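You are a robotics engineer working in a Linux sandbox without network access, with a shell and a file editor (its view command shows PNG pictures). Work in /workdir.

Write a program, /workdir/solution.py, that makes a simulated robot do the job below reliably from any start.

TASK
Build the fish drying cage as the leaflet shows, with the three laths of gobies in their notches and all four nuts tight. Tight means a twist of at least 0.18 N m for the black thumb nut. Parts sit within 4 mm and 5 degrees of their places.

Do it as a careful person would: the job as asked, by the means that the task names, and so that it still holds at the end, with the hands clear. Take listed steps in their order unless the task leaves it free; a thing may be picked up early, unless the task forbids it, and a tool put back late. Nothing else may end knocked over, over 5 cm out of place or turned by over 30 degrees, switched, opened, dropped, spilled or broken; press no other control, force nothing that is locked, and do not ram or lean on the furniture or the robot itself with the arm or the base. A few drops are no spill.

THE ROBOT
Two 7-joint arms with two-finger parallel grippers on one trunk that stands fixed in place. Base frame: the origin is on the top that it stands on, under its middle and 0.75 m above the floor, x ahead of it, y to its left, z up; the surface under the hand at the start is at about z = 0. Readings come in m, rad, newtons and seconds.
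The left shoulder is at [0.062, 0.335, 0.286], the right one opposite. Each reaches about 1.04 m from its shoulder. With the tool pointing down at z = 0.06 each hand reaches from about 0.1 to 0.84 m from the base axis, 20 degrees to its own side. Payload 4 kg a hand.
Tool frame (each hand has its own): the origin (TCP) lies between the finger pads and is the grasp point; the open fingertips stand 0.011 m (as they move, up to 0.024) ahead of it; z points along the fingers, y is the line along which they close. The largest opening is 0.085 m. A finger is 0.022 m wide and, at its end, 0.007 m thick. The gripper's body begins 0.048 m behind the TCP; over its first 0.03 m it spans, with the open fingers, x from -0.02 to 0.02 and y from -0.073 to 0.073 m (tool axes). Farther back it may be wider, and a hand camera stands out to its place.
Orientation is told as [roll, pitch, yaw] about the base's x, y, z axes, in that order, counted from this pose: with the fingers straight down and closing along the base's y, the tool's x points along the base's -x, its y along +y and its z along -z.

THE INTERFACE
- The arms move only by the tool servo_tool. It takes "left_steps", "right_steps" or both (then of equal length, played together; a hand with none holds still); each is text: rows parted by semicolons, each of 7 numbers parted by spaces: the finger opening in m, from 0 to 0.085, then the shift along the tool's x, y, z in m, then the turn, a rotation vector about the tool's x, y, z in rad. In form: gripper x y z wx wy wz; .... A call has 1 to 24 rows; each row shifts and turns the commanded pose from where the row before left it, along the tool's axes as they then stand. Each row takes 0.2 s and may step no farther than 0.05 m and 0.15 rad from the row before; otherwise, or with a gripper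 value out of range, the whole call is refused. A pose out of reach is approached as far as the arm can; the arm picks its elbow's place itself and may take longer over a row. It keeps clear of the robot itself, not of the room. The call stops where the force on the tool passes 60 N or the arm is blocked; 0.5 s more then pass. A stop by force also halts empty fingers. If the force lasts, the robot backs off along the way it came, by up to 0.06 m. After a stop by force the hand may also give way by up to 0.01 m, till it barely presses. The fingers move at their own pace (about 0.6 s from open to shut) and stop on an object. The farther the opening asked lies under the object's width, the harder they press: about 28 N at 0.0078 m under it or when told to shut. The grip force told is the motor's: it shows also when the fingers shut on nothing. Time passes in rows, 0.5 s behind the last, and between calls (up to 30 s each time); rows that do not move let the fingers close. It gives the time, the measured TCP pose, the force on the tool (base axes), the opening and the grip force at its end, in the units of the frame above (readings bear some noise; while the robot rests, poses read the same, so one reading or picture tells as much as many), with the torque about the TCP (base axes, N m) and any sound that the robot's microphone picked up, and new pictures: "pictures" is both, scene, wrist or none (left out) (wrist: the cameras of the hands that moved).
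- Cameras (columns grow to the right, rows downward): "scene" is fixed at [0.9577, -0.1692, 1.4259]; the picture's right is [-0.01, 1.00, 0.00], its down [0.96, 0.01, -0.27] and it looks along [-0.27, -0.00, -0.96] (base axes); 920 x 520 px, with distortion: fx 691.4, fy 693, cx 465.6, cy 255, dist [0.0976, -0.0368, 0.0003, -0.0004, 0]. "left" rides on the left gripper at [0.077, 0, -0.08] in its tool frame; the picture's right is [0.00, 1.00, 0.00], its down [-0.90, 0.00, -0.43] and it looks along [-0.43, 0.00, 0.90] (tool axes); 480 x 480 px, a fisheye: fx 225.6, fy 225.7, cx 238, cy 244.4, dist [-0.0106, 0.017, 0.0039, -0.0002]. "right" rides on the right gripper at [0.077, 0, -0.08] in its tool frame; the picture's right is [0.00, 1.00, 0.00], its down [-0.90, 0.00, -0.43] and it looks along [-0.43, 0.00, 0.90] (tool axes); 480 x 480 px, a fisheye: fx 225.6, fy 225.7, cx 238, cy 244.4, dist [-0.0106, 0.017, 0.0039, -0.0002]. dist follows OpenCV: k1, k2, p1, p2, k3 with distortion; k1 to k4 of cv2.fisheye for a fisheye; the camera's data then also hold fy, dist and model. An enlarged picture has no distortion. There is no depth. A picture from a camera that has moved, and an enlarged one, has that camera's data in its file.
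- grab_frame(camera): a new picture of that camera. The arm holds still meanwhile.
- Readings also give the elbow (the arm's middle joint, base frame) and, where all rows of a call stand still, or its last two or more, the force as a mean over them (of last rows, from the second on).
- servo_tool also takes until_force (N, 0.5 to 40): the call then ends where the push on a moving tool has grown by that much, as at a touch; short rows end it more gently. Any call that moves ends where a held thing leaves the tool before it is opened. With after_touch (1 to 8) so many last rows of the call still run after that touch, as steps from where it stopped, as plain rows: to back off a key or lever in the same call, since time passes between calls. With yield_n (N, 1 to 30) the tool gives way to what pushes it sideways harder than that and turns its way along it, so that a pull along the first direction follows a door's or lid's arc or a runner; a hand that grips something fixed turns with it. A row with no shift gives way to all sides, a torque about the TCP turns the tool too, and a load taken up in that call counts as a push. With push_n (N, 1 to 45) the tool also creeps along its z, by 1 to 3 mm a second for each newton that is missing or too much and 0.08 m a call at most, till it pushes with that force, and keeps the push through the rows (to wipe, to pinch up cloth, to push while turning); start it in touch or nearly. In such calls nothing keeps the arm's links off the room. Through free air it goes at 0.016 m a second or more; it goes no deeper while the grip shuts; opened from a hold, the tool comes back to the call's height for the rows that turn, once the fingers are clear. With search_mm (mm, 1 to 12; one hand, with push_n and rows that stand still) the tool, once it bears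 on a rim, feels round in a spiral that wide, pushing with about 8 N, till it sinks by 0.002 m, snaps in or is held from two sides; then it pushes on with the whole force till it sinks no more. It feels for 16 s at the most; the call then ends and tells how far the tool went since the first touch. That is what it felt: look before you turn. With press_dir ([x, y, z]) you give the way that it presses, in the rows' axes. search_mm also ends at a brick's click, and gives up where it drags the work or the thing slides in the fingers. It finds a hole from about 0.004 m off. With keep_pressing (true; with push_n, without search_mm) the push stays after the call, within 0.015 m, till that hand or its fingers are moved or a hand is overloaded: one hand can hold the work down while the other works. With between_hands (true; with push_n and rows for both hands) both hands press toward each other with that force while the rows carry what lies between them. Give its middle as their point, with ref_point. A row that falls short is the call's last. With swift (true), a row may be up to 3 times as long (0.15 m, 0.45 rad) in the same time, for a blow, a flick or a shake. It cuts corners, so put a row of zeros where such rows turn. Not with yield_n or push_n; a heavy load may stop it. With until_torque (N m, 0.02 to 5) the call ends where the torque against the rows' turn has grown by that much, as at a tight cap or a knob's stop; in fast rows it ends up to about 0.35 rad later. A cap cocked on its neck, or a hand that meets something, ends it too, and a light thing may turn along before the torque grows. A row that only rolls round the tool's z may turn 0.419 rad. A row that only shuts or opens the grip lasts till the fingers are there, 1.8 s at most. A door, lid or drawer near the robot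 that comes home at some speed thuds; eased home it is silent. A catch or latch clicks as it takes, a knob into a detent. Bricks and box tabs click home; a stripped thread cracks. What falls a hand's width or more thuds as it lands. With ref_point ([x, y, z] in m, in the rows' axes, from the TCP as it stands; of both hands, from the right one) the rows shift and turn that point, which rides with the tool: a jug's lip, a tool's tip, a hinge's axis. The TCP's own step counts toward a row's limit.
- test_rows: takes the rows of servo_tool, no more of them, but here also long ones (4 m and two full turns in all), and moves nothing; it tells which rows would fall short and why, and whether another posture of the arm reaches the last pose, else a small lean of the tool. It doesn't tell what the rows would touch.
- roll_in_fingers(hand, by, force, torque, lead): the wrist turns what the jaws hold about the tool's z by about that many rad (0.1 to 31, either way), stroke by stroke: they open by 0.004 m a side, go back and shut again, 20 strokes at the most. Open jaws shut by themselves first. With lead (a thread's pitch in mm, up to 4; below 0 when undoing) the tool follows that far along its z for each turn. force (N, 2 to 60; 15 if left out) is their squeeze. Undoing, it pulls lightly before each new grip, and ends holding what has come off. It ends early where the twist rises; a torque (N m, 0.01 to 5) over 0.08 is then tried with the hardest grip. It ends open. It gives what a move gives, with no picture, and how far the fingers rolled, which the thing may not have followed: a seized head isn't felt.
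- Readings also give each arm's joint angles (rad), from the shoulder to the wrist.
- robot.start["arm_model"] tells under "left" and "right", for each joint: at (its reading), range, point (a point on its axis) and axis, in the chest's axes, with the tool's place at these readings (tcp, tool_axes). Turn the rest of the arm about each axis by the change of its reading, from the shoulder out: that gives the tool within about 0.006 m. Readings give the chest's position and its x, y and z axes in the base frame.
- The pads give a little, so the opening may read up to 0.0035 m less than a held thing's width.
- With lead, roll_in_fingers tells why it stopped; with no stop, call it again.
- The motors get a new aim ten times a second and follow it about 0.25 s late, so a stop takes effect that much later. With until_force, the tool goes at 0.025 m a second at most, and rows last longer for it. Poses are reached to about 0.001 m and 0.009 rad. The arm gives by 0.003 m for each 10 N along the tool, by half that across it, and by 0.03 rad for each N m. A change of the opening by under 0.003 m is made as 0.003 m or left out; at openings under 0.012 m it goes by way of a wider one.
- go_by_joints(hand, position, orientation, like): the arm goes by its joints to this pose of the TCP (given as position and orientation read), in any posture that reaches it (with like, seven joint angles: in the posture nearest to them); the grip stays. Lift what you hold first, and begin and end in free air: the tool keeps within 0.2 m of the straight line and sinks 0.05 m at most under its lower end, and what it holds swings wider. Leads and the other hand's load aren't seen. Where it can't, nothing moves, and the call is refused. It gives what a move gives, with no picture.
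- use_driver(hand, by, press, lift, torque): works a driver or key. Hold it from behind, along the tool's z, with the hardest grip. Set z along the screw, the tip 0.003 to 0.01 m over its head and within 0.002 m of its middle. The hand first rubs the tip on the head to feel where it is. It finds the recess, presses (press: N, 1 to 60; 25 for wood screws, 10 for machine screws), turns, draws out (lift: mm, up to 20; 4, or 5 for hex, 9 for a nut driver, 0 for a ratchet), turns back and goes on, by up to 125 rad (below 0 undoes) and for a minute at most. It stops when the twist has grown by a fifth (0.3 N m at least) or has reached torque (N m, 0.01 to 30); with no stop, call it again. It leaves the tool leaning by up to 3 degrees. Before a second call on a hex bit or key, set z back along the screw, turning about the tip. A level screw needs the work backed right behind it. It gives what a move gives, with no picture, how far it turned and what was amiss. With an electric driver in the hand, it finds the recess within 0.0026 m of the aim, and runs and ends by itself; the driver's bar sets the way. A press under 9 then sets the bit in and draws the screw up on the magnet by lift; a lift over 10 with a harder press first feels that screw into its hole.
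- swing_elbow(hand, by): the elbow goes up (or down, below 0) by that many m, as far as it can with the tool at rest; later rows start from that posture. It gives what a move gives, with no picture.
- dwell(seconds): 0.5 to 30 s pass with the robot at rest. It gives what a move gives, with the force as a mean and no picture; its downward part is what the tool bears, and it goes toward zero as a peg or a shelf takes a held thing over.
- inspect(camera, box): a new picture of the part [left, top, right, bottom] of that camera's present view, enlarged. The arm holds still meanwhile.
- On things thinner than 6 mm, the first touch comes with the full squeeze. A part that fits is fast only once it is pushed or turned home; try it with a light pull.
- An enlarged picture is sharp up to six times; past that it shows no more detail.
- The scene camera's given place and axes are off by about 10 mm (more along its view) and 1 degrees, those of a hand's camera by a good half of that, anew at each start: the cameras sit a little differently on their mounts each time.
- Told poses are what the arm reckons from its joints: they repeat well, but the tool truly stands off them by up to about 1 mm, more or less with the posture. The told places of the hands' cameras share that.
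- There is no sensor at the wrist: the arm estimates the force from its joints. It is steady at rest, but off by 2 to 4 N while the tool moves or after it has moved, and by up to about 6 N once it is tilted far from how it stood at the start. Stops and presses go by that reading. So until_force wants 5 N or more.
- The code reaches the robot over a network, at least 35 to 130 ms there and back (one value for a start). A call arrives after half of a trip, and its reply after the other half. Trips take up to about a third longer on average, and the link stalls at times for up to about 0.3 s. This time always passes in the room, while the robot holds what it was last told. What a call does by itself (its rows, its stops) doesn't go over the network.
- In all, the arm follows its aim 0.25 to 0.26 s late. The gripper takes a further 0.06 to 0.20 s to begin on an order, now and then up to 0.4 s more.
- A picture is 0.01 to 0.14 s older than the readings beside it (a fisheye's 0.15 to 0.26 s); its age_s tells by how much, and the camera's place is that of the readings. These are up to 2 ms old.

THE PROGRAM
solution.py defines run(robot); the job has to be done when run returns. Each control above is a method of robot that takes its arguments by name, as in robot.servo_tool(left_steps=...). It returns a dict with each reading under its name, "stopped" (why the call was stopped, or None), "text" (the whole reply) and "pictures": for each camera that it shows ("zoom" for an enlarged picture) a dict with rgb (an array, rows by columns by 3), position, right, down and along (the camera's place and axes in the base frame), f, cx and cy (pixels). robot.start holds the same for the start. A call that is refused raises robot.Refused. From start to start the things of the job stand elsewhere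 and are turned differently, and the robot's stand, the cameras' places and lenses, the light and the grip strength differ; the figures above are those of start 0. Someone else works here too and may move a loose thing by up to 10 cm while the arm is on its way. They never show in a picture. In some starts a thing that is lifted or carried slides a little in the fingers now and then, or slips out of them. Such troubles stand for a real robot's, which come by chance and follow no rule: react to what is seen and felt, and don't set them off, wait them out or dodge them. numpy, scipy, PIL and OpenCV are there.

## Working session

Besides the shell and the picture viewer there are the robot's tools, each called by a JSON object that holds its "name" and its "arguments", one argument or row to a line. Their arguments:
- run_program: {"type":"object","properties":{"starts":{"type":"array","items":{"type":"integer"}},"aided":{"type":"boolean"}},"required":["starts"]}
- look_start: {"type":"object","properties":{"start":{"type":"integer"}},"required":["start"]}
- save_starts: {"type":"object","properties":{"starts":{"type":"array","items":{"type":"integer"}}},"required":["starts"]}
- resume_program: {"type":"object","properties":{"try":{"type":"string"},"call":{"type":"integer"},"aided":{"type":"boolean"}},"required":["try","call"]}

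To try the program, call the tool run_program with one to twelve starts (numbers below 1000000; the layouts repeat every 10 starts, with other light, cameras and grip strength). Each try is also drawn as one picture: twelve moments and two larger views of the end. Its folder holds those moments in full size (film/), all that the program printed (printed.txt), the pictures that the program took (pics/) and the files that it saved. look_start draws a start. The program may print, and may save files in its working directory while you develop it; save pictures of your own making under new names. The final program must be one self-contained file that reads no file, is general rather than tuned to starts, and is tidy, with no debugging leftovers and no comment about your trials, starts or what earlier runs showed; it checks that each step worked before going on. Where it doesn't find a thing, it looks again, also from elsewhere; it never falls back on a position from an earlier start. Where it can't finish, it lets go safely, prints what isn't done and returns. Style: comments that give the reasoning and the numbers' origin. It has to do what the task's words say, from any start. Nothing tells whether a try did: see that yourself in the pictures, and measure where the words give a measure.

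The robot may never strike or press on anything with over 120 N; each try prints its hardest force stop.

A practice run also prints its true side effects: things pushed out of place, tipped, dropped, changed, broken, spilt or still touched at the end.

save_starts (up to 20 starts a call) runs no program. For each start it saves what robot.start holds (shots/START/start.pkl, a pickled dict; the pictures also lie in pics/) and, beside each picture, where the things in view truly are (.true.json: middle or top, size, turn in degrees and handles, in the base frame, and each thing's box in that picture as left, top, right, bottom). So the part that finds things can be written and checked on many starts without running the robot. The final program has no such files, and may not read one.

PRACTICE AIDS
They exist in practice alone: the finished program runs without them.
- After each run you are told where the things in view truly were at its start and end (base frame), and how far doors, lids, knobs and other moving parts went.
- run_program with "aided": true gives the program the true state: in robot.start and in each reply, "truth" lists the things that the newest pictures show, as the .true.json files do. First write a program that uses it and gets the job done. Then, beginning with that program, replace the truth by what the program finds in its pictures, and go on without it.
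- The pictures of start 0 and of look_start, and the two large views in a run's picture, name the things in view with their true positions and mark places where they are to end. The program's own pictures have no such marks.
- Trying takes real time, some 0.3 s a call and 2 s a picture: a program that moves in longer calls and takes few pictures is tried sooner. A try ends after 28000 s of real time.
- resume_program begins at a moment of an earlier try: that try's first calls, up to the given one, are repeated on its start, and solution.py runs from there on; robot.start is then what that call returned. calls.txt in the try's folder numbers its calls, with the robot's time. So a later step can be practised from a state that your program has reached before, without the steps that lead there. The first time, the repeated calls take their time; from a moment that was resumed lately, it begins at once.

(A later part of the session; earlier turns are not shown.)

View /workdir/runs/041_start323/film.png

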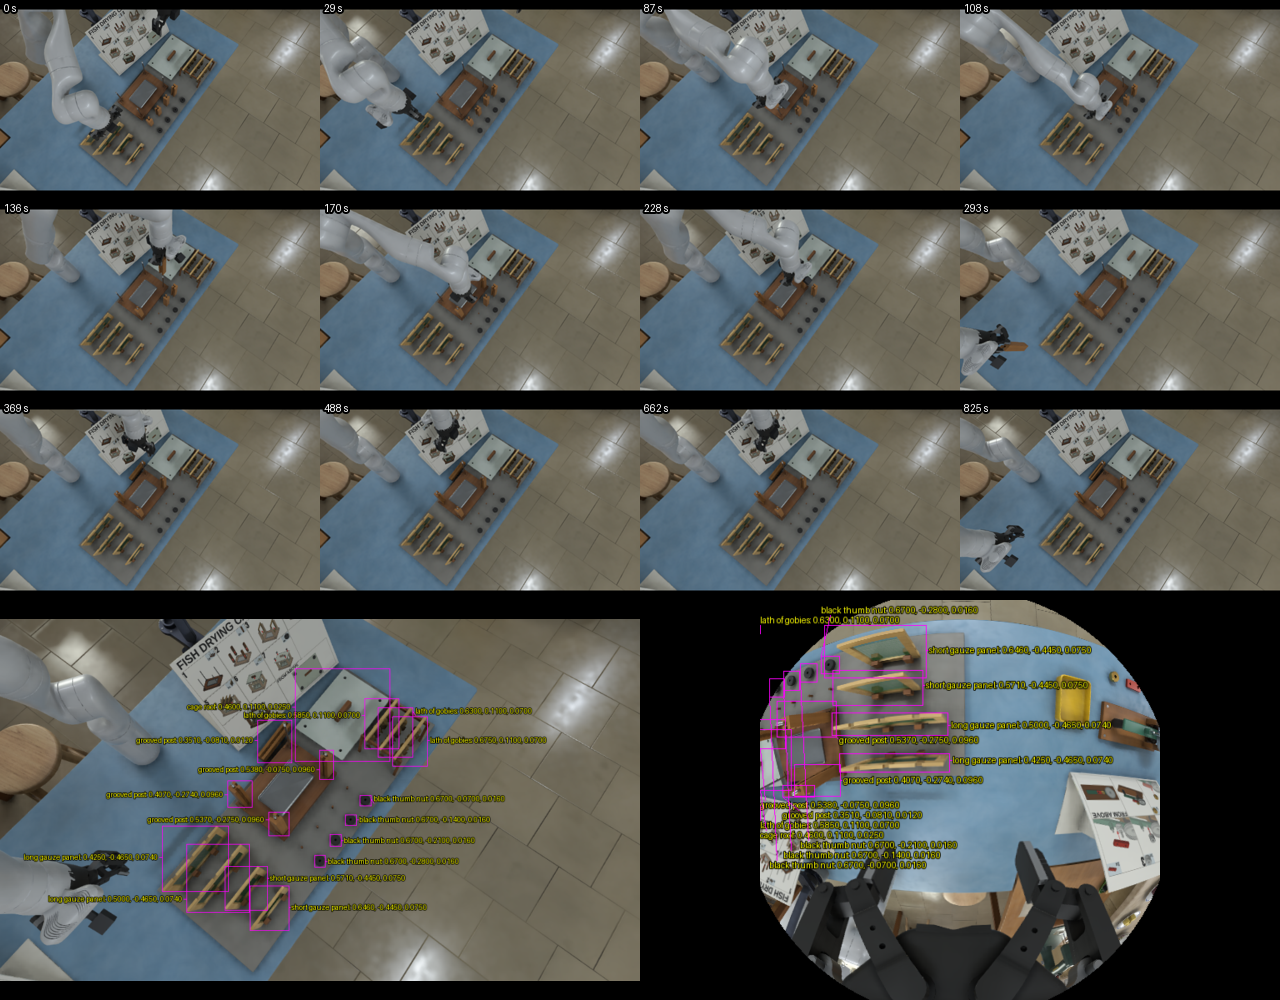

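```bash
cd /workdir && wc -l src/*.py && cat src/7*.py
```

```text
    93 src/10_head.py
   260 src/20_shapes.py
   229 src/30_vision.py
   186 src/40_search.py
   236 src/45_stray.py
   247 src/50_arms.py
   248 src/60_bench.py
   335 src/70_plan.py
   213 src/75_hands.py
   401 src/80_job.py
  2448 total


# ---------------------------------------------------------------- where parts go, and how they are held

# Where a part is tried, in turn, if it does not go in (mm). The fits catch from about 1 mm off, so the
# aim is tried twice and then on two rings round it.
SEARCH = [(0, 0)] * 2 + [(r * np.cos(a), r * np.sin(a)) for r, count in ((1.2, 5), (2.3, 9))
                         for a in 4 * PI * np.arange(count) / count]


class Seat:
    """A part's place in the cage, in the base's frame. entry is how far above it the fit begins (m)."""

    def __init__(self, kind, x, y, z, yaw, entry):
        self.kind, self.entry = kind, entry * MM
        self.nominal = shift(x * MM, y * MM, z * MM) @ turn(z=yaw)
        self.plan, self.offsets = None, itertools.cycle(SEARCH)  # how it was filled, and where it is tried next

    def variants(self):
        """The turns that look the same once the part is in."""
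        count = {"post": 1, "nut": 8}.get(self.kind, 2)
        return [turn(z=2 * PI * k / count) for k in range(count)]


def leaflet():
    """The leaflet's steps 2 to 7 (step 1 is the base itself), each with its seats."""
    (a, b), top = CORNERS[0], POST_HEIGHT + ROOF_THICKNESS
    # A post's grooves face its two neighbours; a lath's lower bar meets the panels first.
    return [[Seat("post", x, y, 0, PI + k * PI / 2, ROD_TIP) for k, (x, y) in enumerate(CORNERS)],
            [Seat("short panel", x, 0, 0, PI / 2, POST_HEIGHT) for x in (a, -a)],
            [Seat("long panel", 0, y, 0, 0, POST_HEIGHT) for y in (b, -b)],
            [Seat("lath", x, 0, PANEL_HEIGHT - NOTCH_DEPTH, PI / 2, NOTCH_DEPTH + 7) for x in NOTCHES],
            [Seat("roof", 0, 0, POST_HEIGHT, 0, ROD_TIP - POST_HEIGHT)],
            [Seat("nut", x, y, top, 0, ROD_TIP - top) for x, y in CORNERS]]


SNUG = 7  # the fingers' slack in a tight spot (mm): they and the part are each placed to about 1.5 mm


class Grasp:
    """A tool pose in a part's frame, from the fingertips' pose and the width between them (mm).

    The fingers open wider than that by slack, and are then asked to go to shut. A shallow grasp has them
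    stand on what lies under them.
    """

    def __init__(self, tips, width, cost=0.0, slack=18, shut=0, shallow=False):
        self.pose, self.cost, self.shallow = tips @ shift(z=-fingertip(width * MM)), cost, shallow
        self.width, self.shut = width * MM, shut * MM
        self.opening, self.snug = (width + slack) * MM, (width + min(slack, SNUG)) * MM

    def holds(self, hand):
        """The pads give by up to 3.5 mm (task sheet); idle fingers read up to 2 N."""
        return self.width - 4 * MM < hand.opening < self.width + 1.5 * MM and hand.squeeze > 3.5


def clear(opening, tools, obstacles, margin=1 * MM):
    """Whether the gripper keeps clear of the obstacles in all of these poses."""
    bulk = gripper_shape(opening, with_camera=True)
    return not any(overlap(Body("hand", tool, shape=bulk), other, margin) for tool in tools for other in obstacles)


# How wide each part is in the fingers and at what height of it the fingertips end (mm). The grip is as deep as
# the 37 mm pads and the part allow: between the heads of a lath's middle fish, just clear of the roof's board.
TOP_HOLDS = {"post": (24, POST_HEIGHT - 32), "short panel": (6, PANEL_HEIGHT - 32), "long panel": (6, PANEL_HEIGHT - 34),
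             "lath": (8, -15), "roof": (15.6, ROOF_THICKNESS + 3), "nut": (28, 3.5)}


@functools.cache
def top_grasps(kind):
    """The grasps from above with which a part can be put in. Leaning about the closing axis adds reach."""
    width, height = TOP_HOLDS[kind]
    count = {"post": 4, "nut": 8}.get(kind, 2)
    # A leaning pad's lower corner dips by half its width times the lean.
    return [Grasp(shift(z=(height + 11 * abs(lean)) * MM) @ turn(z=2 * PI * k / count) @ DOWN @ turn(y=lean),
                  width, 10 * abs(lean))
            for lean in ((0,) if kind in ("nut", "post") else (0, 0.2, -0.2, 0.35, -0.35)) for k in range(count)]


def pinches(kind):
    """Where else a part can be held: a spot, the way the fingers close, its width, and how far the tips pass it (mm)."""
    x, y, z = np.eye(3)
    if kind == "post":
        return [((0, 0, h), axis, 24, past) for h in (20, 45, 67, 90, 115) for axis in (x, y) for past in (9, 3)]
    if kind == "nut":
        rims = itertools.product(PI * np.arange(4) / 4, ((10, 5), (10, 2), (7, 2)))
        return [((0, 0, h), (np.cos(a), np.sin(a), 0), 28, past) for a, (h, past) in rims] + [((0, 0, 8), z, 16, 7)]
    if kind == "roof":
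        return [((0, 0, 21), y, 15.6, 9)] + [((a, b, 4), z, 8, 14) for a, b in ((108, 0), (-108, 0), (0, 73), (0, -73))]
    if kind == "lath":
        return ([((a, 0, 1), y, 8, 6) for a in (-55, -28, 0, 28, 55)]
                + [((a, 0, 0.5), z, 15, past) for a in (-62, 62) for past in (7, 3)]
                + [((a, 0, 4), z, 8, 3) for a in (-72, 72)] + [((a, 0, -27), x, 12, 4) for a in FISH])
    a, top = SHAPES[kind].corners[:, 0].max() / MM - 8, PANEL_HEIGHT - 8
    spots = [*itertools.product((a, -a), (8, 40, 66, 93, top)), *itertools.product((-28, 28), (8, top)), (0, 8)]
    return [((b, 0, h), y, 6, 11) for b, h in spots + [(0, top)] * (kind == "short panel")]


def flat_grasps(kind):
    """A panel that lies flat offers nothing but edges to the fingertips."""
    a, x, grasps = SHAPES[kind].corners[:, 0].max() / MM, np.eye(3)[0], []
    bars = [((way * (a - 8), 0, h), way * x) for way in (1, -1) for h in (40, 66, 93)]
    bars += [((b, 0, 8), (0, 0, -1)) for b in (-28, 28)]
    bars += [((b, 0, PANEL_HEIGHT - 8), (0, 0, 1)) for b in (-28, 28) if kind == "short panel"]
    walls = [a] + [notch + way * NOTCH_WIDTH / 2 for notch in NOTCHES for way in (1, -1)] + [-a]
    for z, side in itertools.product((np.array([0, 1, 0]), np.array([0, -1, 0])), (1, -1)):
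        def tips(spot, y):
            return frame(np.array(spot) * MM, np.c_[np.cross(y, z), y, z])

        # The pads' corners fit into the notches, and take the tooth between two of them 4 mm deep.
        for right, left in zip(walls[::2], walls[1::2]) if kind == "long panel" else ():
            spot = ((right + left) / 2, 0, PANEL_HEIGHT - NOTCH_DEPTH + 12.5)
            grasps.append(Grasp(tips(spot + 1.2 * z, side * x), right - left, 1 + 0.01 * abs(spot[0]), slack=2.6, shallow=True))
        # Across a bar, the gauze leaves the inner fingertip a bite of 1.2 mm only. So the outer one goes lower, and
        # the fingers stop 1.5 mm under the bar's width, at about 20 N: a harder squeeze would pop it out.
        for spot, outward in bars:
            tilt = shift(y=-side * 8 * MM) @ turn(x=side * 0.1) @ shift(y=side * 8 * MM)
            grasps.append(Grasp(tips(spot - 1.8 * z, side * np.array(outward)) @ tilt, 16, 6, slack=8, shut=14.5, shallow=True))
    return grasps


@functools.cache
def all_grasps(kind):
    """The grasps from above, and those from all sides in which the gripper's body stays clear of the part."""
    part, grasps = Body(kind, np.eye(4)), top_grasps(kind) + (flat_grasps(kind) if "panel" in kind else [])
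    for spot, closing, width, past in pinches(kind):
        lever = np.linalg.norm(np.array(spot) * MM - part.shape.middle)
        for y in (np.array(closing, float), -np.array(closing, float)):
            first = np.array([0, 0, 1.0]) if abs(y[2]) < 0.5 else np.array([1.0, 0, 0])
            for angle in PI * np.arange(16) / 8:
                z = turn(*(angle * y))[:3, :3] @ first
                # A long lever, a shallow bite and a pad that stands on its corner all make for a weaker hold.
                cost = 0.3 + 8 * lever + 0.5 * (past < 5) + 0.3 * abs(np.sin(2 * angle))
                tips = frame((spot + past * z) * MM, np.c_[np.cross(y, z), y, z])
                # The fingers open less, and then need better aim, only where they would meet the part itself.
                for grasp in (Grasp(tips, width, cost), Grasp(tips, width, cost + 1, slack=SNUG)):
                    if all(clear(opening, [grasp.pose], [part], -0.4 * MM) for opening in ((width + 1) * MM, grasp.opening)):
                        grasps.append(grasp)
                        break
    return grasps


class Plan:
    """Which hand puts which part into which seat, and how."""

    def __init__(self, hand, part, grasp, seat, variant):
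        self.hand, self.part, self.grasp, self.seat, self.variant = hand, part, grasp, seat, variant
        # Once it is in: whether it was seen to sit, is tight (a nut), and has passed its last check, after how many tries.
        self.seen, self.tight, self.final, self.tries = False, False, False, 0


class Hold(Body):
    """A part in a hand. Its own pose is how far the part lies off the grasp that was meant."""

    def __init__(self, hand, part, grasp):
        # The pads centre and square the part; along them it stays as it stood.
        x, _, z, _, pivot, _ = untwist(inverse(hand.pose) @ part.place() @ grasp.pose)
        super().__init__("hold", shift(x, 0, z) @ turn(y=pivot), hand)
        self.part, self.grasp, self.home = part, grasp, None  # home: the tool's pose when it was picked up
        part.parent, part.pose = self, inverse(grasp.pose)

    def tool_for(self, pose):
        """The tool's pose that puts the part at a pose."""
        return pose @ inverse(self.pose @ self.part.pose)


def strain(hand, tool):
    """A cost for long reach, for a wound-up wrist and for leaning far."""
    reach = np.linalg.norm(tool[:2, 3] - hand.shoulder[:2])
    return 20 * max(reach - 0.55, 0) + 0.2 * wrap(heading(tool) - hand.bearing(tool)) ** 2 + 4 * max(0.9 + tool[2, 2], 0)


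def approach(tool):
    """Poses on the way to a grasp: straight down, and the last 50 mm along the fingers."""
    return [tool, tool @ shift(z=-0.025)] + [raised(tool @ shift(z=-0.05), h) for h in (0, 0.04, 0.08, 0.12)]


MEETING = np.array([0.5, 0, 0.45])  # where the hands pass a part on: midway between them, over all else
APART = 0.14  # how far to its own side each hand waits before and after
HAND_OVER = 3  # its cost: it is a risk of its own, as large as that of a very long reach


def meeting(giver, held, taker, wanted):
    """A pose of the part in mid-air at which two hands can hold it with these grasps, or None."""
    left, right = (held.pose, wanted.pose)[::giver.side]
    if wanted.shallow or left[:3, 2] @ right[:3, 2] > 0.4:  # the forearms have to lie well apart
        return None
    for first, second in ((held, wanted), (wanted, held)):
        closed = Body("hand", second.pose, shape=gripper_shape(second.width, with_camera=True))
        if not clear(first.opening, [first.pose, first.pose @ shift(z=-0.03)], [closed]):
            return None
    # The hands mirror each other, pointing as far down as their grasps allow, or else more forward.
    across, together = unit(right[:3, 2] - left[:3, 2]), left[:3, 2] + right[:3, 2]
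    opposed = np.linalg.norm(together) < 0.1
    up = -unit(np.cross(across, np.cross(left[:3, 0] if opposed else together, across)))
    for pitch in PI * np.arange(8) / 4 if opposed else (0, 0.5, 1.0):
        axes = turn(y=-pitch)[:3, :3] @ np.array([np.cross(across, up), across, up])
        pose = frame(MEETING - axes @ (left[:3, 3] + right[:3, 3]) / 2, axes)
        if all(hand.reaches(shift(y=hand.side * aside) @ pose @ grasp.pose)
               for aside in (0, APART) for hand, grasp in ((giver, held), (taker, wanted))):
            return pose
    return None


class Planner:
    """Chooses hands and grasps. A leg is a hand with its grasp; a part may need several legs to its seat."""

    def __init__(self, bench):
        self.bench, self.hands = bench, bench.rig.hands
        self.failed = []  # tool poses at which taking a part went wrong

    def failures(self, tool):
        return sum(np.abs(tool - other).max() < 0.1 and np.linalg.norm((tool - other)[:3, 3]) < 0.01 for other in self.failed)

    def pick_cost(self, hand, part, grasp):
        tool = part.place() @ grasp.pose
        return grasp.cost + strain(hand, tool) + 0.2 * np.linalg.norm(hand.aim[:2, 3] - tool[:2, 3]) + 2 * self.failures(tool)

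    def can_pick(self, hand, part, grasp, margin=1 * MM):
        """With a margin below 0 the hand may brush other things, but not again where that went wrong."""
        tool, (ground, *things) = part.place() @ grasp.pose, self.bench.obstacles(part)
        return (tool[2, 2] < -0.45 and not (margin < 0 and self.failures(tool)) and clear(grasp.snug, approach(tool), [ground])
                and clear(grasp.snug, approach(tool), things, margin) and clear(grasp.width, [tool], things, margin)
                and hand.reaches(tool, raised(tool, 0.04)))

    def way_out(self, part):
        """A hand, and the poses between which its shut fingertips can drag a part into the open; or None."""
        points, obstacles = apply(part.place(), part.shape.points), self.bench.obstacles(part)
        top, tools = points[points[:, 2] > points[:, 2].max() - 2 * MM].mean(0), []
        rose = [np.array([np.cos(a), np.sin(a), 0]) for a in PI * np.arange(16) / 8]
        leans = [0 * top] + [size * way for size in (0.35, 0.7) for way in rose[::2]]
        for lean, yaw in itertools.product(leans, PI * np.arange(8) / 4):
            axes = turn(*lean) @ turn(z=yaw) @ DOWN
            # It is the lowest corner of the tips that comes down on the part.
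            tools.append(shift(*top) @ axes @ shift(*np.sign(axes[2, :2].round(3)) * (8 * MM, 5 * MM), -fingertip(0)))
        starts = sorted(((hand, tool) for tool in tools if clear(0, approach(tool), obstacles) for hand in self.hands),
                        key=lambda start: strain(*start))
        moves = [length * way for length in (0.04, 0.08) for way in rose if within(SAFE_AREA, top + length * way)]
        for move in sorted(moves, key=lambda move: -self.bench.room((top + move)[:2], part)):
            steps = [shift(*share * move) for share in np.linspace(0.2, 1, 5)]
            if not any(overlap(Body(part.kind, T @ part.place()), other, -2 * MM) for T in steps for other in obstacles):
                for hand, tool in starts:
                    end = steps[-1] @ tool
                    if clear(0, [T @ tool for T in steps], obstacles) and hand.reaches(tool, end):
                        return hand, tool, end
        return None

    def seated(self, plan):
        return self.bench.base.pose @ plan.seat.nominal @ plan.variant

    def put_cost(self, plan):
        return strain(plan.hand, self.seated(plan) @ plan.grasp.pose)

    def can_put(self, plan):
        tool = self.seated(plan) @ plan.grasp.pose
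        high = raised(tool, self.bench.clearance(plan.part) - self.seated(plan)[2, 3])
        others = [other for other in self.bench.parts if other is not plan.part]
< truncated lines 269-311 >
...n)):
                continue
            done.add(leg)
            for plan in itertools.islice(filter(self.can_put, endings.get(leg, [])[:8]), 1):
                offer(cost + self.put_cost(plan), legs, plan)
            if len(legs) < 4:
                for wanted in all_grasps(part.kind) if len(done) < 100 else tops:
                    offer(cost + HAND_OVER + wanted.cost, legs + [(self.bench.rig.other(hand), wanted)])
        return np.inf, [], None

    def route_from_rest(self, part, seats):
        """The best legs and plan for a part that lies anyhow. One whose two ends are alike may go in either way up."""
        poses = [part.pose] + ([part.pose @ FLIPS[part.kind]] if part.kind in FLIPS and not standing(part) else [])
        # The hand's boxes stand up to 5 mm proud of its links, and it stops at a touch; so if need be, it tries a tight spot.
        for margin in np.array([1, -2, -5]) * MM:
            routes = []
            for part.pose in poses:
                first_legs = [(self.pick_cost(hand, part, grasp), hand, grasp)
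                              for hand in self.hands for grasp in all_grasps(part.kind)]
                routes.append((*self.route(part, seats, first_legs, margin), part.pose))
            _, legs, plan, part.pose = min(routes, key=lambda route: route[0])
            if plan:
                break
        return legs, plan

    def choose(self, parts, seats):
        """The legs and the plan for the next part: one in a hand first, then a stray one, which may lie in the way."""
        for hand in self.hands:
            if hand.load:
                return self.route(hand.load.part, seats, [(0, hand, hand.load.grasp)])[1:]
        for part in sorted(parts, key=lambda part: not part.strayed):
            plan = None if part.strayed else self.direct(parts, seats)
            legs, plan = ([(plan.hand, plan.grasp)], plan) if plan else self.route_from_rest(part, seats)
            if plan:
                return legs, plan
        return [], None


# ---------------------------------------------------------------- taking parts, passing them on, letting go

# The spots of a part that are worth an enlarged picture (mm, in its own frame).
MARKS = {"post": [(0, 0, 0), (0, 0, POST_HEIGHT)], "nut": [(0, 0, NUT_HEIGHT)], "lath": [(64, 0, 8), (-64, 0, 8)],
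         "short panel": [(x, 0, z) for x in (50, -50) for z in (0, PANEL_HEIGHT)],
         "long panel": [(x, 0, PANEL_HEIGHT) for x in (80, -80)], "roof": [(x, y, ROOF_THICKNESS) for x, y in CORNERS]}
TURN_STEP = np.radians(0.5)


class Handling:
    def __init__(self, robot):
        self.rig = Rig(robot)
        self.bench = Bench(self.rig)
        self.planner = Planner(self.bench)

    def observe(self, hand, part):
        """The hand camera's picture, and enlargements of the part's marks on the camera's side."""
        views = [self.rig.look(hand)]
        for mark in apply(part.place(), np.array(MARKS[part.kind]) * MM):
            if apply(inverse(hand.pose), mark)[0] > -0.03:
                views.append(self.rig.zoom(hand, mark, 24 * MM))
        return [view for view in views if view]

    def observe_twice(self, hand, part, station, height=EMPTY_CLEARANCE):
        """A thin part shows little from straight above; so the camera first looks past one of its faces."""
        aside = min((shift(*station[:2, :2] @ (-0.08, y), max(height - station[2, 3], 0)) @ station for y in (0.06, -0.06)),
                    key=lambda pose: np.linalg.norm(pose[:2, 3] - hand.shoulder[:2]))
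        views = []
        for pose in (hand.within_reach(aside), station):
            self.rig.travel(hand, pose, height)
            views += self.observe(hand, part)
        return views

    def measure_hold(self, hand, views):
        """A part can slide along the pads, and pivot between them; a thin or a short one shows only its depth."""
        hold = hand.load
        spans = (2, 0, 10, 0, 80, 0) if hold.part.kind in ("post", "roof") else (0, 0, 10, 0, 0, 0)
        for _ in range(2):  # a slide may be longer than one sweep reaches
            refit(views, hold.part, hold, spans, (0.3, 0.2, 1, 3, 2, 2), self.bench.bodies(), 0.02)

    def measure_swing(self, hold, views):
        """A part that is pinched at a small or rounded spot can swing far about it; so the fit starts from several angles."""
        first, spot, results = hold.pose, shift(z=fingertip(hold.grasp.width) - 4 * MM), []
        for angle in (0, 0.3, -0.3, 0.6, -0.6):
            hold.pose = first @ spot @ turn(y=angle) @ inverse(spot)
            for spans in ((6, 0, 10, 0, 200, 0), (0, 0, 0, 150, 250, 150)):
                share = refit(views, hold.part, hold, spans, (1, 0.5, 1, 10, 20, 10), self.bench.bodies(), 0.03)
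            results.append((share - 0.1 * abs(angle), hold.pose))
            if share > FOUND:
                break
        note(self.rig.count(), "meeting shares", [round(r[0], 2) for r in results])  # DEBUG
        hold.pose = max(results, key=lambda result: result[0])[1]

    def align(self, hand, body, goal, within=0.58):
        """Nudges the hand till a body that rides on it is at the goal, to within so many of the arm's steps."""
        for nudge in range(4):
            view = self.rig.look(hand)
            T = body.place()
            # The arm takes up poses in steps of 1 mm and half a degree, so only whole steps are asked for.
            spin = untwist(goal @ inverse(T))[3:] / TURN_STEP
            spin = TURN_STEP * np.round(spin) * (np.abs(spin) > within)
            way = (goal[:3, 3] - T[:3, 3] - np.cross(spin, T[:3, 3] - hand.pose[:3, 3])) / MM
            way = MM * np.round(way) * (np.abs(way) > (within, within, 1.2))
            note("   miss", untwist(inverse(goal) @ T) * 1e3)  # DEBUG
            if np.linalg.norm(way) > 0.02:
                raise Trouble(f"the {hand.name} hand does not get where it is sent")
            if nudge == 3 or not (spin.any() or way.any()):
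                return view
            self.rig.move(hand, frame(hand.aim[:3, 3] + way, turn(*spin)[:3, :3] @ hand.aim[:3, :3]), rest=2)

    def close_on(self, hand, part, grasp, goal):
        """Brings the open fingers round a part, along their own length, and shuts them. Returns what went wrong."""
        rig, opening, before = self.rig, hand.grip, goal @ shift(z=-0.035)
        goal = goal @ shift(z=-4 * MM * grasp.shallow)
        rig.move(hand, before)
        if rig.move(hand, goal, stride=0.006, rest=2, until_force=10):
            problem = f"the fingers met something on the way to the {part.kind}"
        elif not still_there([self.align(hand, hand, goal, within=0.7 if grasp.shallow else 1.3)], part, self.bench.bodies()):
            problem = f"the {part.kind} has been moved"
        else:
            if grasp.shallow:  # 4 mm too far, which the arm's give turns into a push of about 7 N
                rig.move(hand, hand.aim @ shift(z=8 * MM), stride=0.002, rest=2)
                note("   felt", untwist(inverse(goal) @ hand.pose) * 1e3, hand.force)  # DEBUG
            if grasp.shut:  # at full speed the fingers would ride up over a shallow bite
                rig.set_grip(hand, grasp.width + 3 * MM)
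            rig.set_grip(hand, grasp.shut)
            note("   opening", round(hand.opening * 1e3, 1), hand.squeeze, hand.force)  # DEBUG
            if grasp.holds(hand):
                return None
            problem = f"the fingers did not close on the {part.kind}"
            rig.set_grip(hand, opening)
        rig.move(hand, before, stride=0.02)
        return problem

    def take(self, hand, part, grasp, doubt=4):
        """Books a part to the hand that has closed on it, and measures its place along the pads, known to doubt (mm)."""
        hand.load = Hold(hand, part, grasp)
        views = self.observe(hand, part)
        before = hand.load.pose  # DEBUG
        refit(views, part, hand.load, (doubt, 0, 0, 0, 0, 0), (1, 0.4, 0.1, 3, 1, 4), self.bench.bodies(), 0.03)
        note(self.rig.count(), "   held share %.2f" % agreement(views, part, self.bench.bodies())[0], untwist(before) * 1e3, "->", untwist(hand.load.pose) * 1e3)  # DEBUG
        SHOW(self, views, [part], "held")  # DEBUG

    def pick(self, hand, part, grasp):
        rig, bench = self.rig, self.bench
        rig.park(rig.other(hand))
        goal = part.pose @ grasp.pose
        hand.grip = grasp.opening if clear(grasp.opening, approach(goal), bench.obstacles(part)) else grasp.snug
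        # With the fingers leaning far, the camera hangs lower than they do.
        views = self.observe_twice(hand, part, goal @ shift(z=-0.05), EMPTY_CLEARANCE + 0.1 * (1 + goal[2, 2]))
        before = part.pose  # DEBUG
        seen = any(lay_on(views, part, bench.bodies(), slide) > SURE - 0.1 * part.strayed for slide in (2.5, 5))
        note(rig.count(), "pick", part.kind, hand.name, "share %.2f" % agreement(views, part, bench.bodies())[0], "moved", untwist(inverse(before) @ part.pose) * 1e3, part.pose[:3, 3] * 1e3)  # DEBUG
        SHOW(self, views, [part], "pick")  # DEBUG
        # A leaning panel is taken half upright, which leaves it free on both sides in its stand.
        tilt = untwist(turn(z=-heading(part.pose)) @ part.pose)[3] if "panel" in part.kind and standing(part) else 0
        goal = part.pose @ turn(x=-tilt / 2) @ grasp.pose
        hand.grip = min(WIDE, hand.grip + 2 * abs(apply(inverse(goal), (part.pose @ grasp.pose)[:3, 3])[1]))
        problem = self.close_on(hand, part, grasp, goal) if seen else f"the {part.kind} is not where it was"
        if problem:
            self.planner.failed.append(goal)
            part.lose()
            raise Trouble(problem)
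        self.take(hand, part, grasp)
        hand.load.home = hand.aim
        # No part weighs over 4 N; a harder pull means that it is caught on something.
        up = part.place()[:3, 2] if standing(part) else np.array([0, 0, 1])
        if rig.move(hand, shift(*0.035 * up) @ hand.aim, stride=0.005, until_force=15):
            self.planner.failed.append(goal)
            self.set_down(hand)
            raise Trouble(f"the {part.kind} is caught on something")

    def drag(self, part):
        """Draws a part that no hand can get round out into the open, with the fingertips on top of it."""
        rig, way = self.rig, self.planner.way_out(part)
        note(rig.count(), "drag", way and (way[0].name, way[1][:3, 3] * 1e3, way[1][:3, 2], way[2][:3, 3] * 1e3))  # DEBUG
        if way:
            hand, start, end = way
            rig.park(rig.other(hand))
            hand.grip = 0
            rig.travel(hand, start @ shift(z=-0.05), EMPTY_CLEARANCE + 0.1 * (1 + start[2, 2]))
            if rig.move(hand, start @ shift(z=-0.01), raised(start, -8 * MM), stride=0.003, until_force=6):
                note("   felt", untwist(inverse(start) @ hand.pose) * 1e3, hand.force)  # DEBUG
                poses = hand.poses_along([shift(*(end - start)[:3, 3]) @ hand.aim], 0.004)
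                rig.press(hand, poses, 6, press_dir=(-start[2, :3]).tolist(), until_force=20)
                note("   dragged", untwist(inverse(end) @ hand.pose) * 1e3, hand.force)  # DEBUG
                part.pose = shift(*(hand.pose - start)[:2, 3]) @ part.pose
            rig.move(hand, hand.aim @ shift(z=-0.04), stride=0.02)

    def let_go(self, hand):
        hold, hand.load = hand.load, None
        hold.part.attach(None)
        self.rig.set_grip(hand, hold.grasp.opening)

    def set_down(self, hand):
        """Puts a part back where the hand took it, or else on a free spot; a post is unlikely to meet its peg again."""
        rig, part, target = self.rig, hand.load.part, hand.load.home
        if target is None or np.linalg.norm(hand.aim[:3, 3] - target[:3, 3]) > 0.04:
            target = self.bench.free_spot(hand, part) if target is None or part.kind == "post" else target
            rig.travel(hand, hand.within_reach(raised(target, LOOKOUT + 0.03 - target[2, 3])), LOOKOUT + 0.03)
        rig.move(hand, raised(target, -3 * MM), stride=0.005, until_force=8)
        self.let_go(hand)
        part.lose()
        rig.move(hand, hand.aim @ shift(z=-0.04), stride=0.02)

    def hand_over(self, giver, taker, grasp):
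        """Passes a part to the other hand in mid-air, which is how a fallen part is turned upright."""
        rig, hold, part = self.rig, giver.load, giver.load.part
        pose = meeting(giver, hold.grasp, taker, grasp)
        goal, taker.grip = pose @ grasp.pose, grasp.opening
        rig.park(taker)
        rig.travel(giver, self.waiting(giver, giver.aim), MEETING[2] - 0.05, rest=0)
        try:
            rig.take_posture(giver, shift(y=giver.side * APART) @ pose @ hold.grasp.pose)
            rig.take_posture(taker, shift(y=taker.side * APART) @ goal)
            rig.move(taker, goal @ shift(z=-0.1), rest=2)
            rig.move(giver, pose @ hold.grasp.pose, stride=0.03, rest=2)
            views = self.observe(taker, part)
            self.measure_swing(hold, views + self.observe(giver, part))
            note(rig.count(), "   hold", untwist(hold.pose) * 1e3)  # DEBUG
            SHOW(self, views, [part], "meet")  # DEBUG
            # The two arms reckon a little differently, so the last word is the taker's.
            if rig.move(taker, part.place() @ grasp.pose @ shift(z=-0.045), stride=0.005, rest=2, until_force=12):
                raise Trouble("the hands are in each other's way")
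            views += self.observe(taker, part)
            share = refit(views, part, hold, (3, 3, 3, 0, 0, 0), (2, 2, 2, 15, 15, 15), self.bench.bodies(), 0.03)
            note(rig.count(), "   taker share %.2f" % share, untwist(hold.pose) * 1e3)  # DEBUG
            SHOW(self, views[::-1], [part], "take")  # DEBUG
            if share <= 0.45:
                raise Trouble(f"the {part.kind} has turned in the fingers")
            problem = self.close_on(taker, part, grasp, part.place() @ grasp.pose)
            if problem:
                raise Trouble(problem)
            giver.load = None
            self.take(taker, part, grasp)
            rig.set_grip(giver, hold.grasp.opening)
        finally:
            self.separate()

    def waiting(self, hand, tool):
        """A pose high up on the hand's own side, with the tool turned as given; a part needs room to swing."""
        return hand.within_reach(frame(MEETING + (0, hand.side * (0.28 if hand.load else 0.5), 0), tool[:3, :3]))

    def separate(self):
        """The empty hand draws back first; then both go to their own sides and turn their fingers down."""
        hands = sorted(self.rig.hands, key=lambda hand: bool(hand.load))
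        for hand in hands:
            back = hand.aim @ shift(z=0 if hand.load else -0.06)
            self.rig.move(hand, back, shift(y=hand.side * max(APART - hand.side * back[1, 3], 0)) @ back, stride=0.03)
        for hand in hands:
            self.rig.take_posture(hand, self.waiting(hand, looking_down(0, 0, 0, PI)))
```

View /workdir/runs/041_start323/v0191_far.jpg

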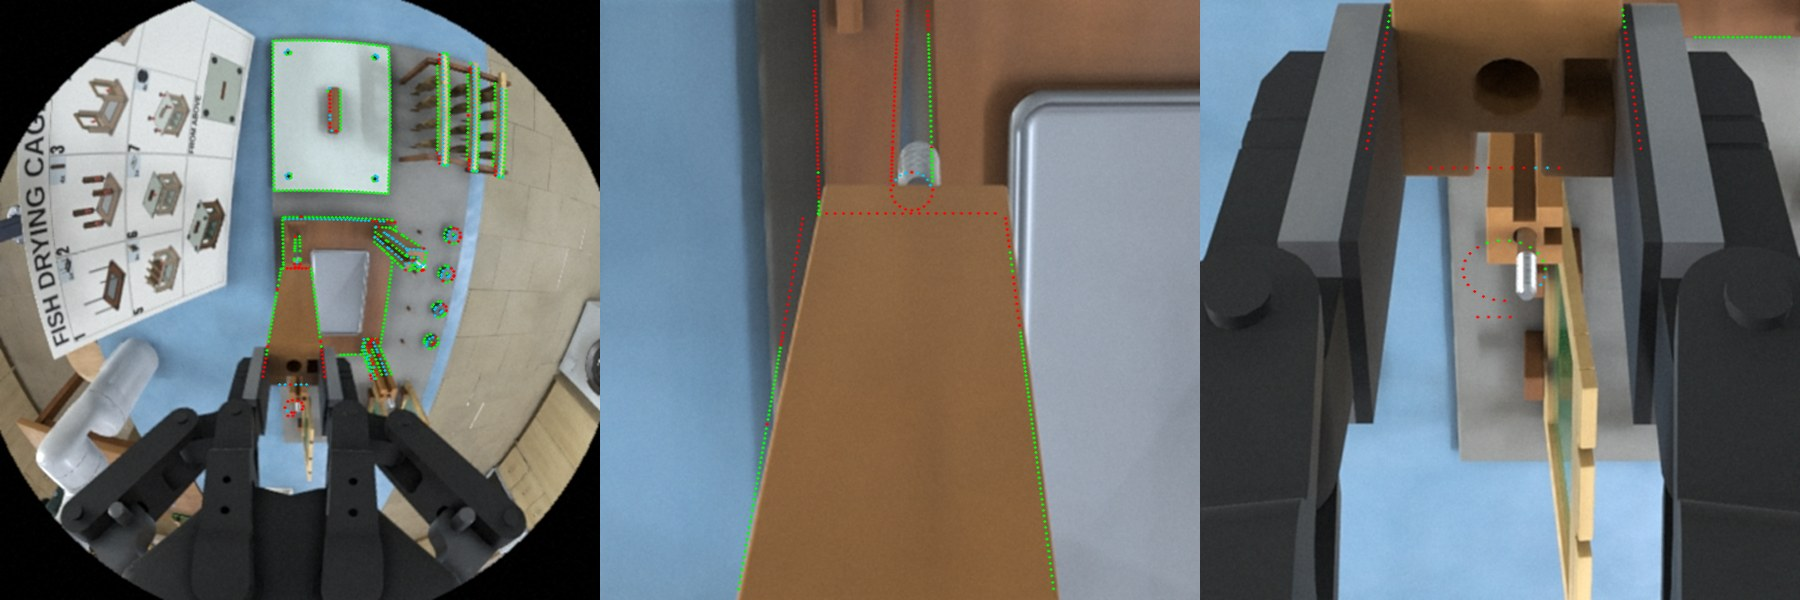

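View /workdir/runs/041_start323/v0276_found.jpg

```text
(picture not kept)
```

```bash
cd /workdir && cat dev/hook.py; ls dev | tr '\n' ' '; sed -n 262,315p src/70_plan.py
```

```text
# ======================= development hook (not part of the final program)
import pickle as _pickle, time as _time, traceback as _tb
class _Logged:
    def __init__(s, robot):
        s._r = robot; s.start = robot.start; s.Refused = robot.Refused; s.log = [("start", {}, s._strip(robot.start))]; s.t0=_time.time(); s.spent={}; s.first=s.log[0][2]; s.offset=0; s.t=0
    def _strip(s, r):
        r = dict(r)
        if r.get("pictures"):
            r["pictures"] = {c: dict(p, rgb=cv2.imencode(".png", np.asarray(p["rgb"]))[1]) for c, p in r["pictures"].items()}
        return r
    def __getattr__(s, name):
        f = getattr(s._r, name)
        def g(**k):
            t=_time.time()
            try: r = f(**k)
            except s.Refused as e:
                s.log.append((name, k, {"refused": str(e)})); print("REFUSED", name, e); raise
            s.spent[name]=s.spent.get(name,0)+_time.time()-t
            s.log.append((name, k, s._strip(r))); s.t=r.get('t',s.t)
            if r.get("stopped") or name in ("roll_in_fingers",) or "search_mm" in k or "sound" in r["text"].lower():
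                note("   call", len(s.log)-1, name, "STOP", str(r.get("stopped")).replace("the force on the tool changed by as much as was asked; the commanded pose now lies on the row's line, as far along as the tool got","touch"), "|", " / ".join(l for l in r["text"].split("\n") if not l.startswith(("left_","right_","chest","left joints","right joints","stopped in")))[:400])
            return r
        return g
def _wrap(fn):
    def run(robot):
        L = _Logged(robot)
        try: fn(L)
        except Exception: note(_tb.format_exc()); print(_tb.format_exc().strip().split('\n')[-1][:200])
        finally:
            import os; note("cwd", os.getcwd())
            _pickle.dump(L.log, open("log.pkl", "wb")); open("notes.txt", "w").write("\n".join(NOTES)+"\n")
            print("real s", round(_time.time()-L.t0), "cpu", round(_time.process_time()), {k:round(v) for k,v in L.spent.items()}, "calls", len(L.log))
    return run
def _draw(view, bodies, blockers, up=1.25):
    im = cv2.resize(view.rgb.astype(np.uint8), None, fx=up, fy=up, interpolation=cv2.INTER_CUBIC)
    for c in contours([view], bodies, blockers):
        off, st = c.nearest_edges(0.3e-3); ok = (np.abs(off) < np.maximum(1, 0.5e-3 * c.scale)) & (st > FAINT)
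        for u, cr, o in zip(c.pixels, c.crease, ok):
            cv2.circle(im, tuple(int(a) for a in np.round(((u + .5) * up - .5) * 16)), 13, ((0, 255, 0) if not cr else (0, 200, 255)) if o else (255, 0, 0), -1, cv2.LINE_AA, 4)
    return im
def SHOW(job, views, bodies, label):
    im = np.hstack([_draw(v, bodies, getattr(job, "bench", job).bodies()) for v in views[:6]])
    cv2.imwrite("v%04d_%s.jpg" % (int(job.rig.count()[1:]), label), im[..., ::-1], [cv2.IMWRITE_JPEG_QUALITY, 88])
def SNAP(job, task=None):
    if not job.bench.base: return
    parts = job.bench.kit; L = job.rig.robot; H = job.rig.hands
    def pl(p): return (H.index(p.hand), parts.index(p.part), top_grasps(p.part.kind).index(p.grasp), p.variant, (p.seen, p.tight, p.final, p.tries))
    st = dict(start=L.first, bench={k: v for k, v in job.bench.__dict__.items() if isinstance(v, (float, np.ndarray))}, hands=[(h.camera.pose, h.aim, h.grip) for h in H],
              parts=[(p.kind, p.place(), p.lost, p.strayed) for p in parts], holders=[(h.pose, h.shape.boxes) for h in job.bench.holders],
              loads=[h.load and (parts.index(h.load.part), all_grasps(h.load.part.kind).index(h.load.grasp), h.load.pose, h.load.home) for h in H],
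              seats=[[pl(s.plan) if s.plan else None for s in step] for step in job.steps])
    n = len(L.log) - 1 + L.offset
    _pickle.dump(st, open("state%04d.pkl" % n, "wb")); note("== state", n, "t", job.rig.robot.t, task[0].__name__ if task else "")
def _load(job, st):
    H = job.rig.hands
    for h, (c, a, g) in zip(H, st["hands"]): h.camera.pose, h.aim, h.grip = c, a, g
    b = job.bench; b.__dict__.update(st["bench"]); b.kit = [Part(v[0], v[1]) for v in st["parts"]]; b.holders = []
    for p, v in zip(b.kit, st["parts"]):
        if v[2:]: p.lost, p.strayed = v[2:]
    b.base = b.of_kind("base")[0]
    for T, boxes in st["holders"]:
        sh = Shape(); sh.boxes = list(boxes / MM); b.holders.append(Body("holder", T, shape=sh.finish()))
    for h, v in zip(H, st.get("loads", ())):
        if v:
            p = b.kit[v[0]]; h.load = Hold(h, p, all_grasps(p.kind)[v[1]]); h.load.pose, h.load.home = v[2:]
    for step, S in zip(job.steps, st["seats"]):
        for s, v in zip(step, S):
            if v:
                p = b.kit[v[1]]
                if isinstance(v[2], dict): g = min(top_grasps(p.kind), key=lambda g: np.abs(g.pose - v[2]["pose"]).sum()); flags = (True, False, False, 0)
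                else: g, flags = top_grasps(p.kind)[v[2]], v[4]
                s.plan = q = Plan(H[v[0]], p, g, s, v[3]); p.attach(b.base); q.seen, q.tight, q.final, q.tries = flags
def _start():
    import os, re
    return int(re.search(r"start(\d+)", os.getcwd()).group(1))
def _drop(job, hand, poses, row):
    """Follows the poses and lets go in mid-move at the given row, as a slip would."""
    rig, hold = job.rig, hand.load
    row = min(row, len(poses) - 1); poses = (poses + poses[-1:] * 2)[:row + 2]
    text = hand.steps(poses[:row]); hand.grip = hold.grasp.opening + 0.01; text += "; " + hand.steps(poses[row:])
    r = rig.call("servo_tool", **{hand.name + "_steps": text})
    if r["stopped"]: hand.aim = hand.pose
    hand.load = None; hold.part.lose(); rig.call("dwell", seconds=1.5)
    note("DROP", rig.count(), hold.part.kind, "row", row, "at", hold.part.pose[:3, 3] * 1e3)
def _resume(robot, run, n):
    st = _pickle.load(open("/workdir/runs/%s/state%04d.pkl" % (run, n), "rb"))
    robot.first = st["start"]; robot.offset = n
    robot.start = dict(st["start"], pictures={c: dict(p, rgb=cv2.imdecode(p["rgb"], 1)) for c, p in st["start"]["pictures"].items()})
    job = Job(robot); job.rig.call("dwell", seconds=0.5); _load(job, st)
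    return job
after.py base0.py cam.py cases.py dims.json drops.py ed.py exp_drop.py exp_fast.py exp_feel.py exp_flat.py exp_flat2.py exp_job.py exp_nut.py exp_nut2.py exp_nut3.py exp_res.py exp_res2.py exp_slip.py exp_survey.py fallback_034.py fallback_040.py finds.py g0.py holds.py hook.py joints.py k.py kin.py lab.py m2.py m3.py m4.py m5.py m6.py m7.py m8.py m9.py measure.py mont.py nuts.py nuts2.py open040.png open_cage.py outs.py replay.py show_drop.py slide.py slides.py sol.py stat.py summ.py t1.py t10.py t11.py t12.py t13.py t14.py t15.py t16.py t17.py t18.py t19.py t2.py t20.py t21.py t22.py t23.py t24.py t25.py t26.py t27.py t3.py t30.py t4.py t5.py t6.py t7.py t8.py t9.py truth.py                 for seat in seats for variant in seat.variants()]

    def direct(self, parts, seats):
        """The most comfortable way to bring one of the parts straight to one of the seats, or None."""
        options, least = [], np.full((len(parts), len(seats)), np.inf)
        for i, part in enumerate(parts):
            for plan in self.endings(part, seats):
                pair, cost = (i, seats.index(plan.seat)), self.pick_cost(plan.hand, part, plan.grasp) + self.put_cost(plan)
                options.append((pair, cost, plan))
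                least[pair] = min(least[pair], cost)
        # Parts and seats are paired as a whole, lest the last part be left with a seat that no hand can bring it to.
        pairs = set(zip(*linear_sum_assignment(least)))
        can_pick = functools.cache(self.can_pick)
        for _, _, plan in sorted(options, key=lambda option: (option[0] not in pairs, option[1])):
            if can_pick(plan.hand, plan.part, plan.grasp) and self.can_put(plan):
                return plan
        return None

    def route(self, part, seats, first_legs, margin=1 * MM):
        """The cheapest chain of hand-overs from one of the first legs (cost, hand, grasp): its cost, legs and plan."""
        tops, endings, queue, done, order = top_grasps(part.kind), {}, [], set(), itertools.count()
        for plan in sorted(self.endings(part, seats), key=self.put_cost):
            endings.setdefault((plan.hand, plan.grasp), []).append(plan)

        def offer(cost, legs, plan=None):
            """A leg without a grasp from above needs at least one more hand-over."""
            heapq.heappush(queue, (cost + HAND_OVER * (legs[-1][1] not in tops), next(order), cost, legs, plan))

        for cost, hand, grasp in first_legs:
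            offer(cost, [(hand, grasp)])
        # A best-first search; reach and clearance take time, so they are tested only when a leg's turn comes.
        while queue:
            _, _, cost, legs, plan = heapq.heappop(queue)
            if plan:
                return cost, legs, plan
            leg = hand, grasp = legs[-1]
            if leg in done or legs[1:] and meeting(*legs[-2], *leg) is None:
                continue
            if not (legs[1:] or hand.load or self.can_pick(hand, part, grasp, margin)):
                continue
            done.add(leg)
            for plan in itertools.islice(filter(self.can_put, endings.get(leg, [])[:8]), 1):
                offer(cost + self.put_cost(plan), legs, plan)
            if len(legs) < 4:
                for wanted in all_grasps(part.kind) if len(done) < 100 else tops:
                    offer(cost + HAND_OVER + wanted.cost, legs + [(self.bench.rig.other(hand), wanted)])
        return np.inf, [], None

    def route_from_rest(self, part, seats):
        """The best legs and plan for a part that lies anyhow. One whose two ends are alike may go in either way up."""
        poses = [part.pose] + ([part.pose @ FLIPS[part.kind]] if part.kind in FLIPS and not standing(part) else [])
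        # The hand's boxes stand up to 5 mm proud of its links, and it stops at a touch; so if need be, it tries a tight spot.
        for margin in np.array([1, -2, -5]) * MM:
            routes = []
```

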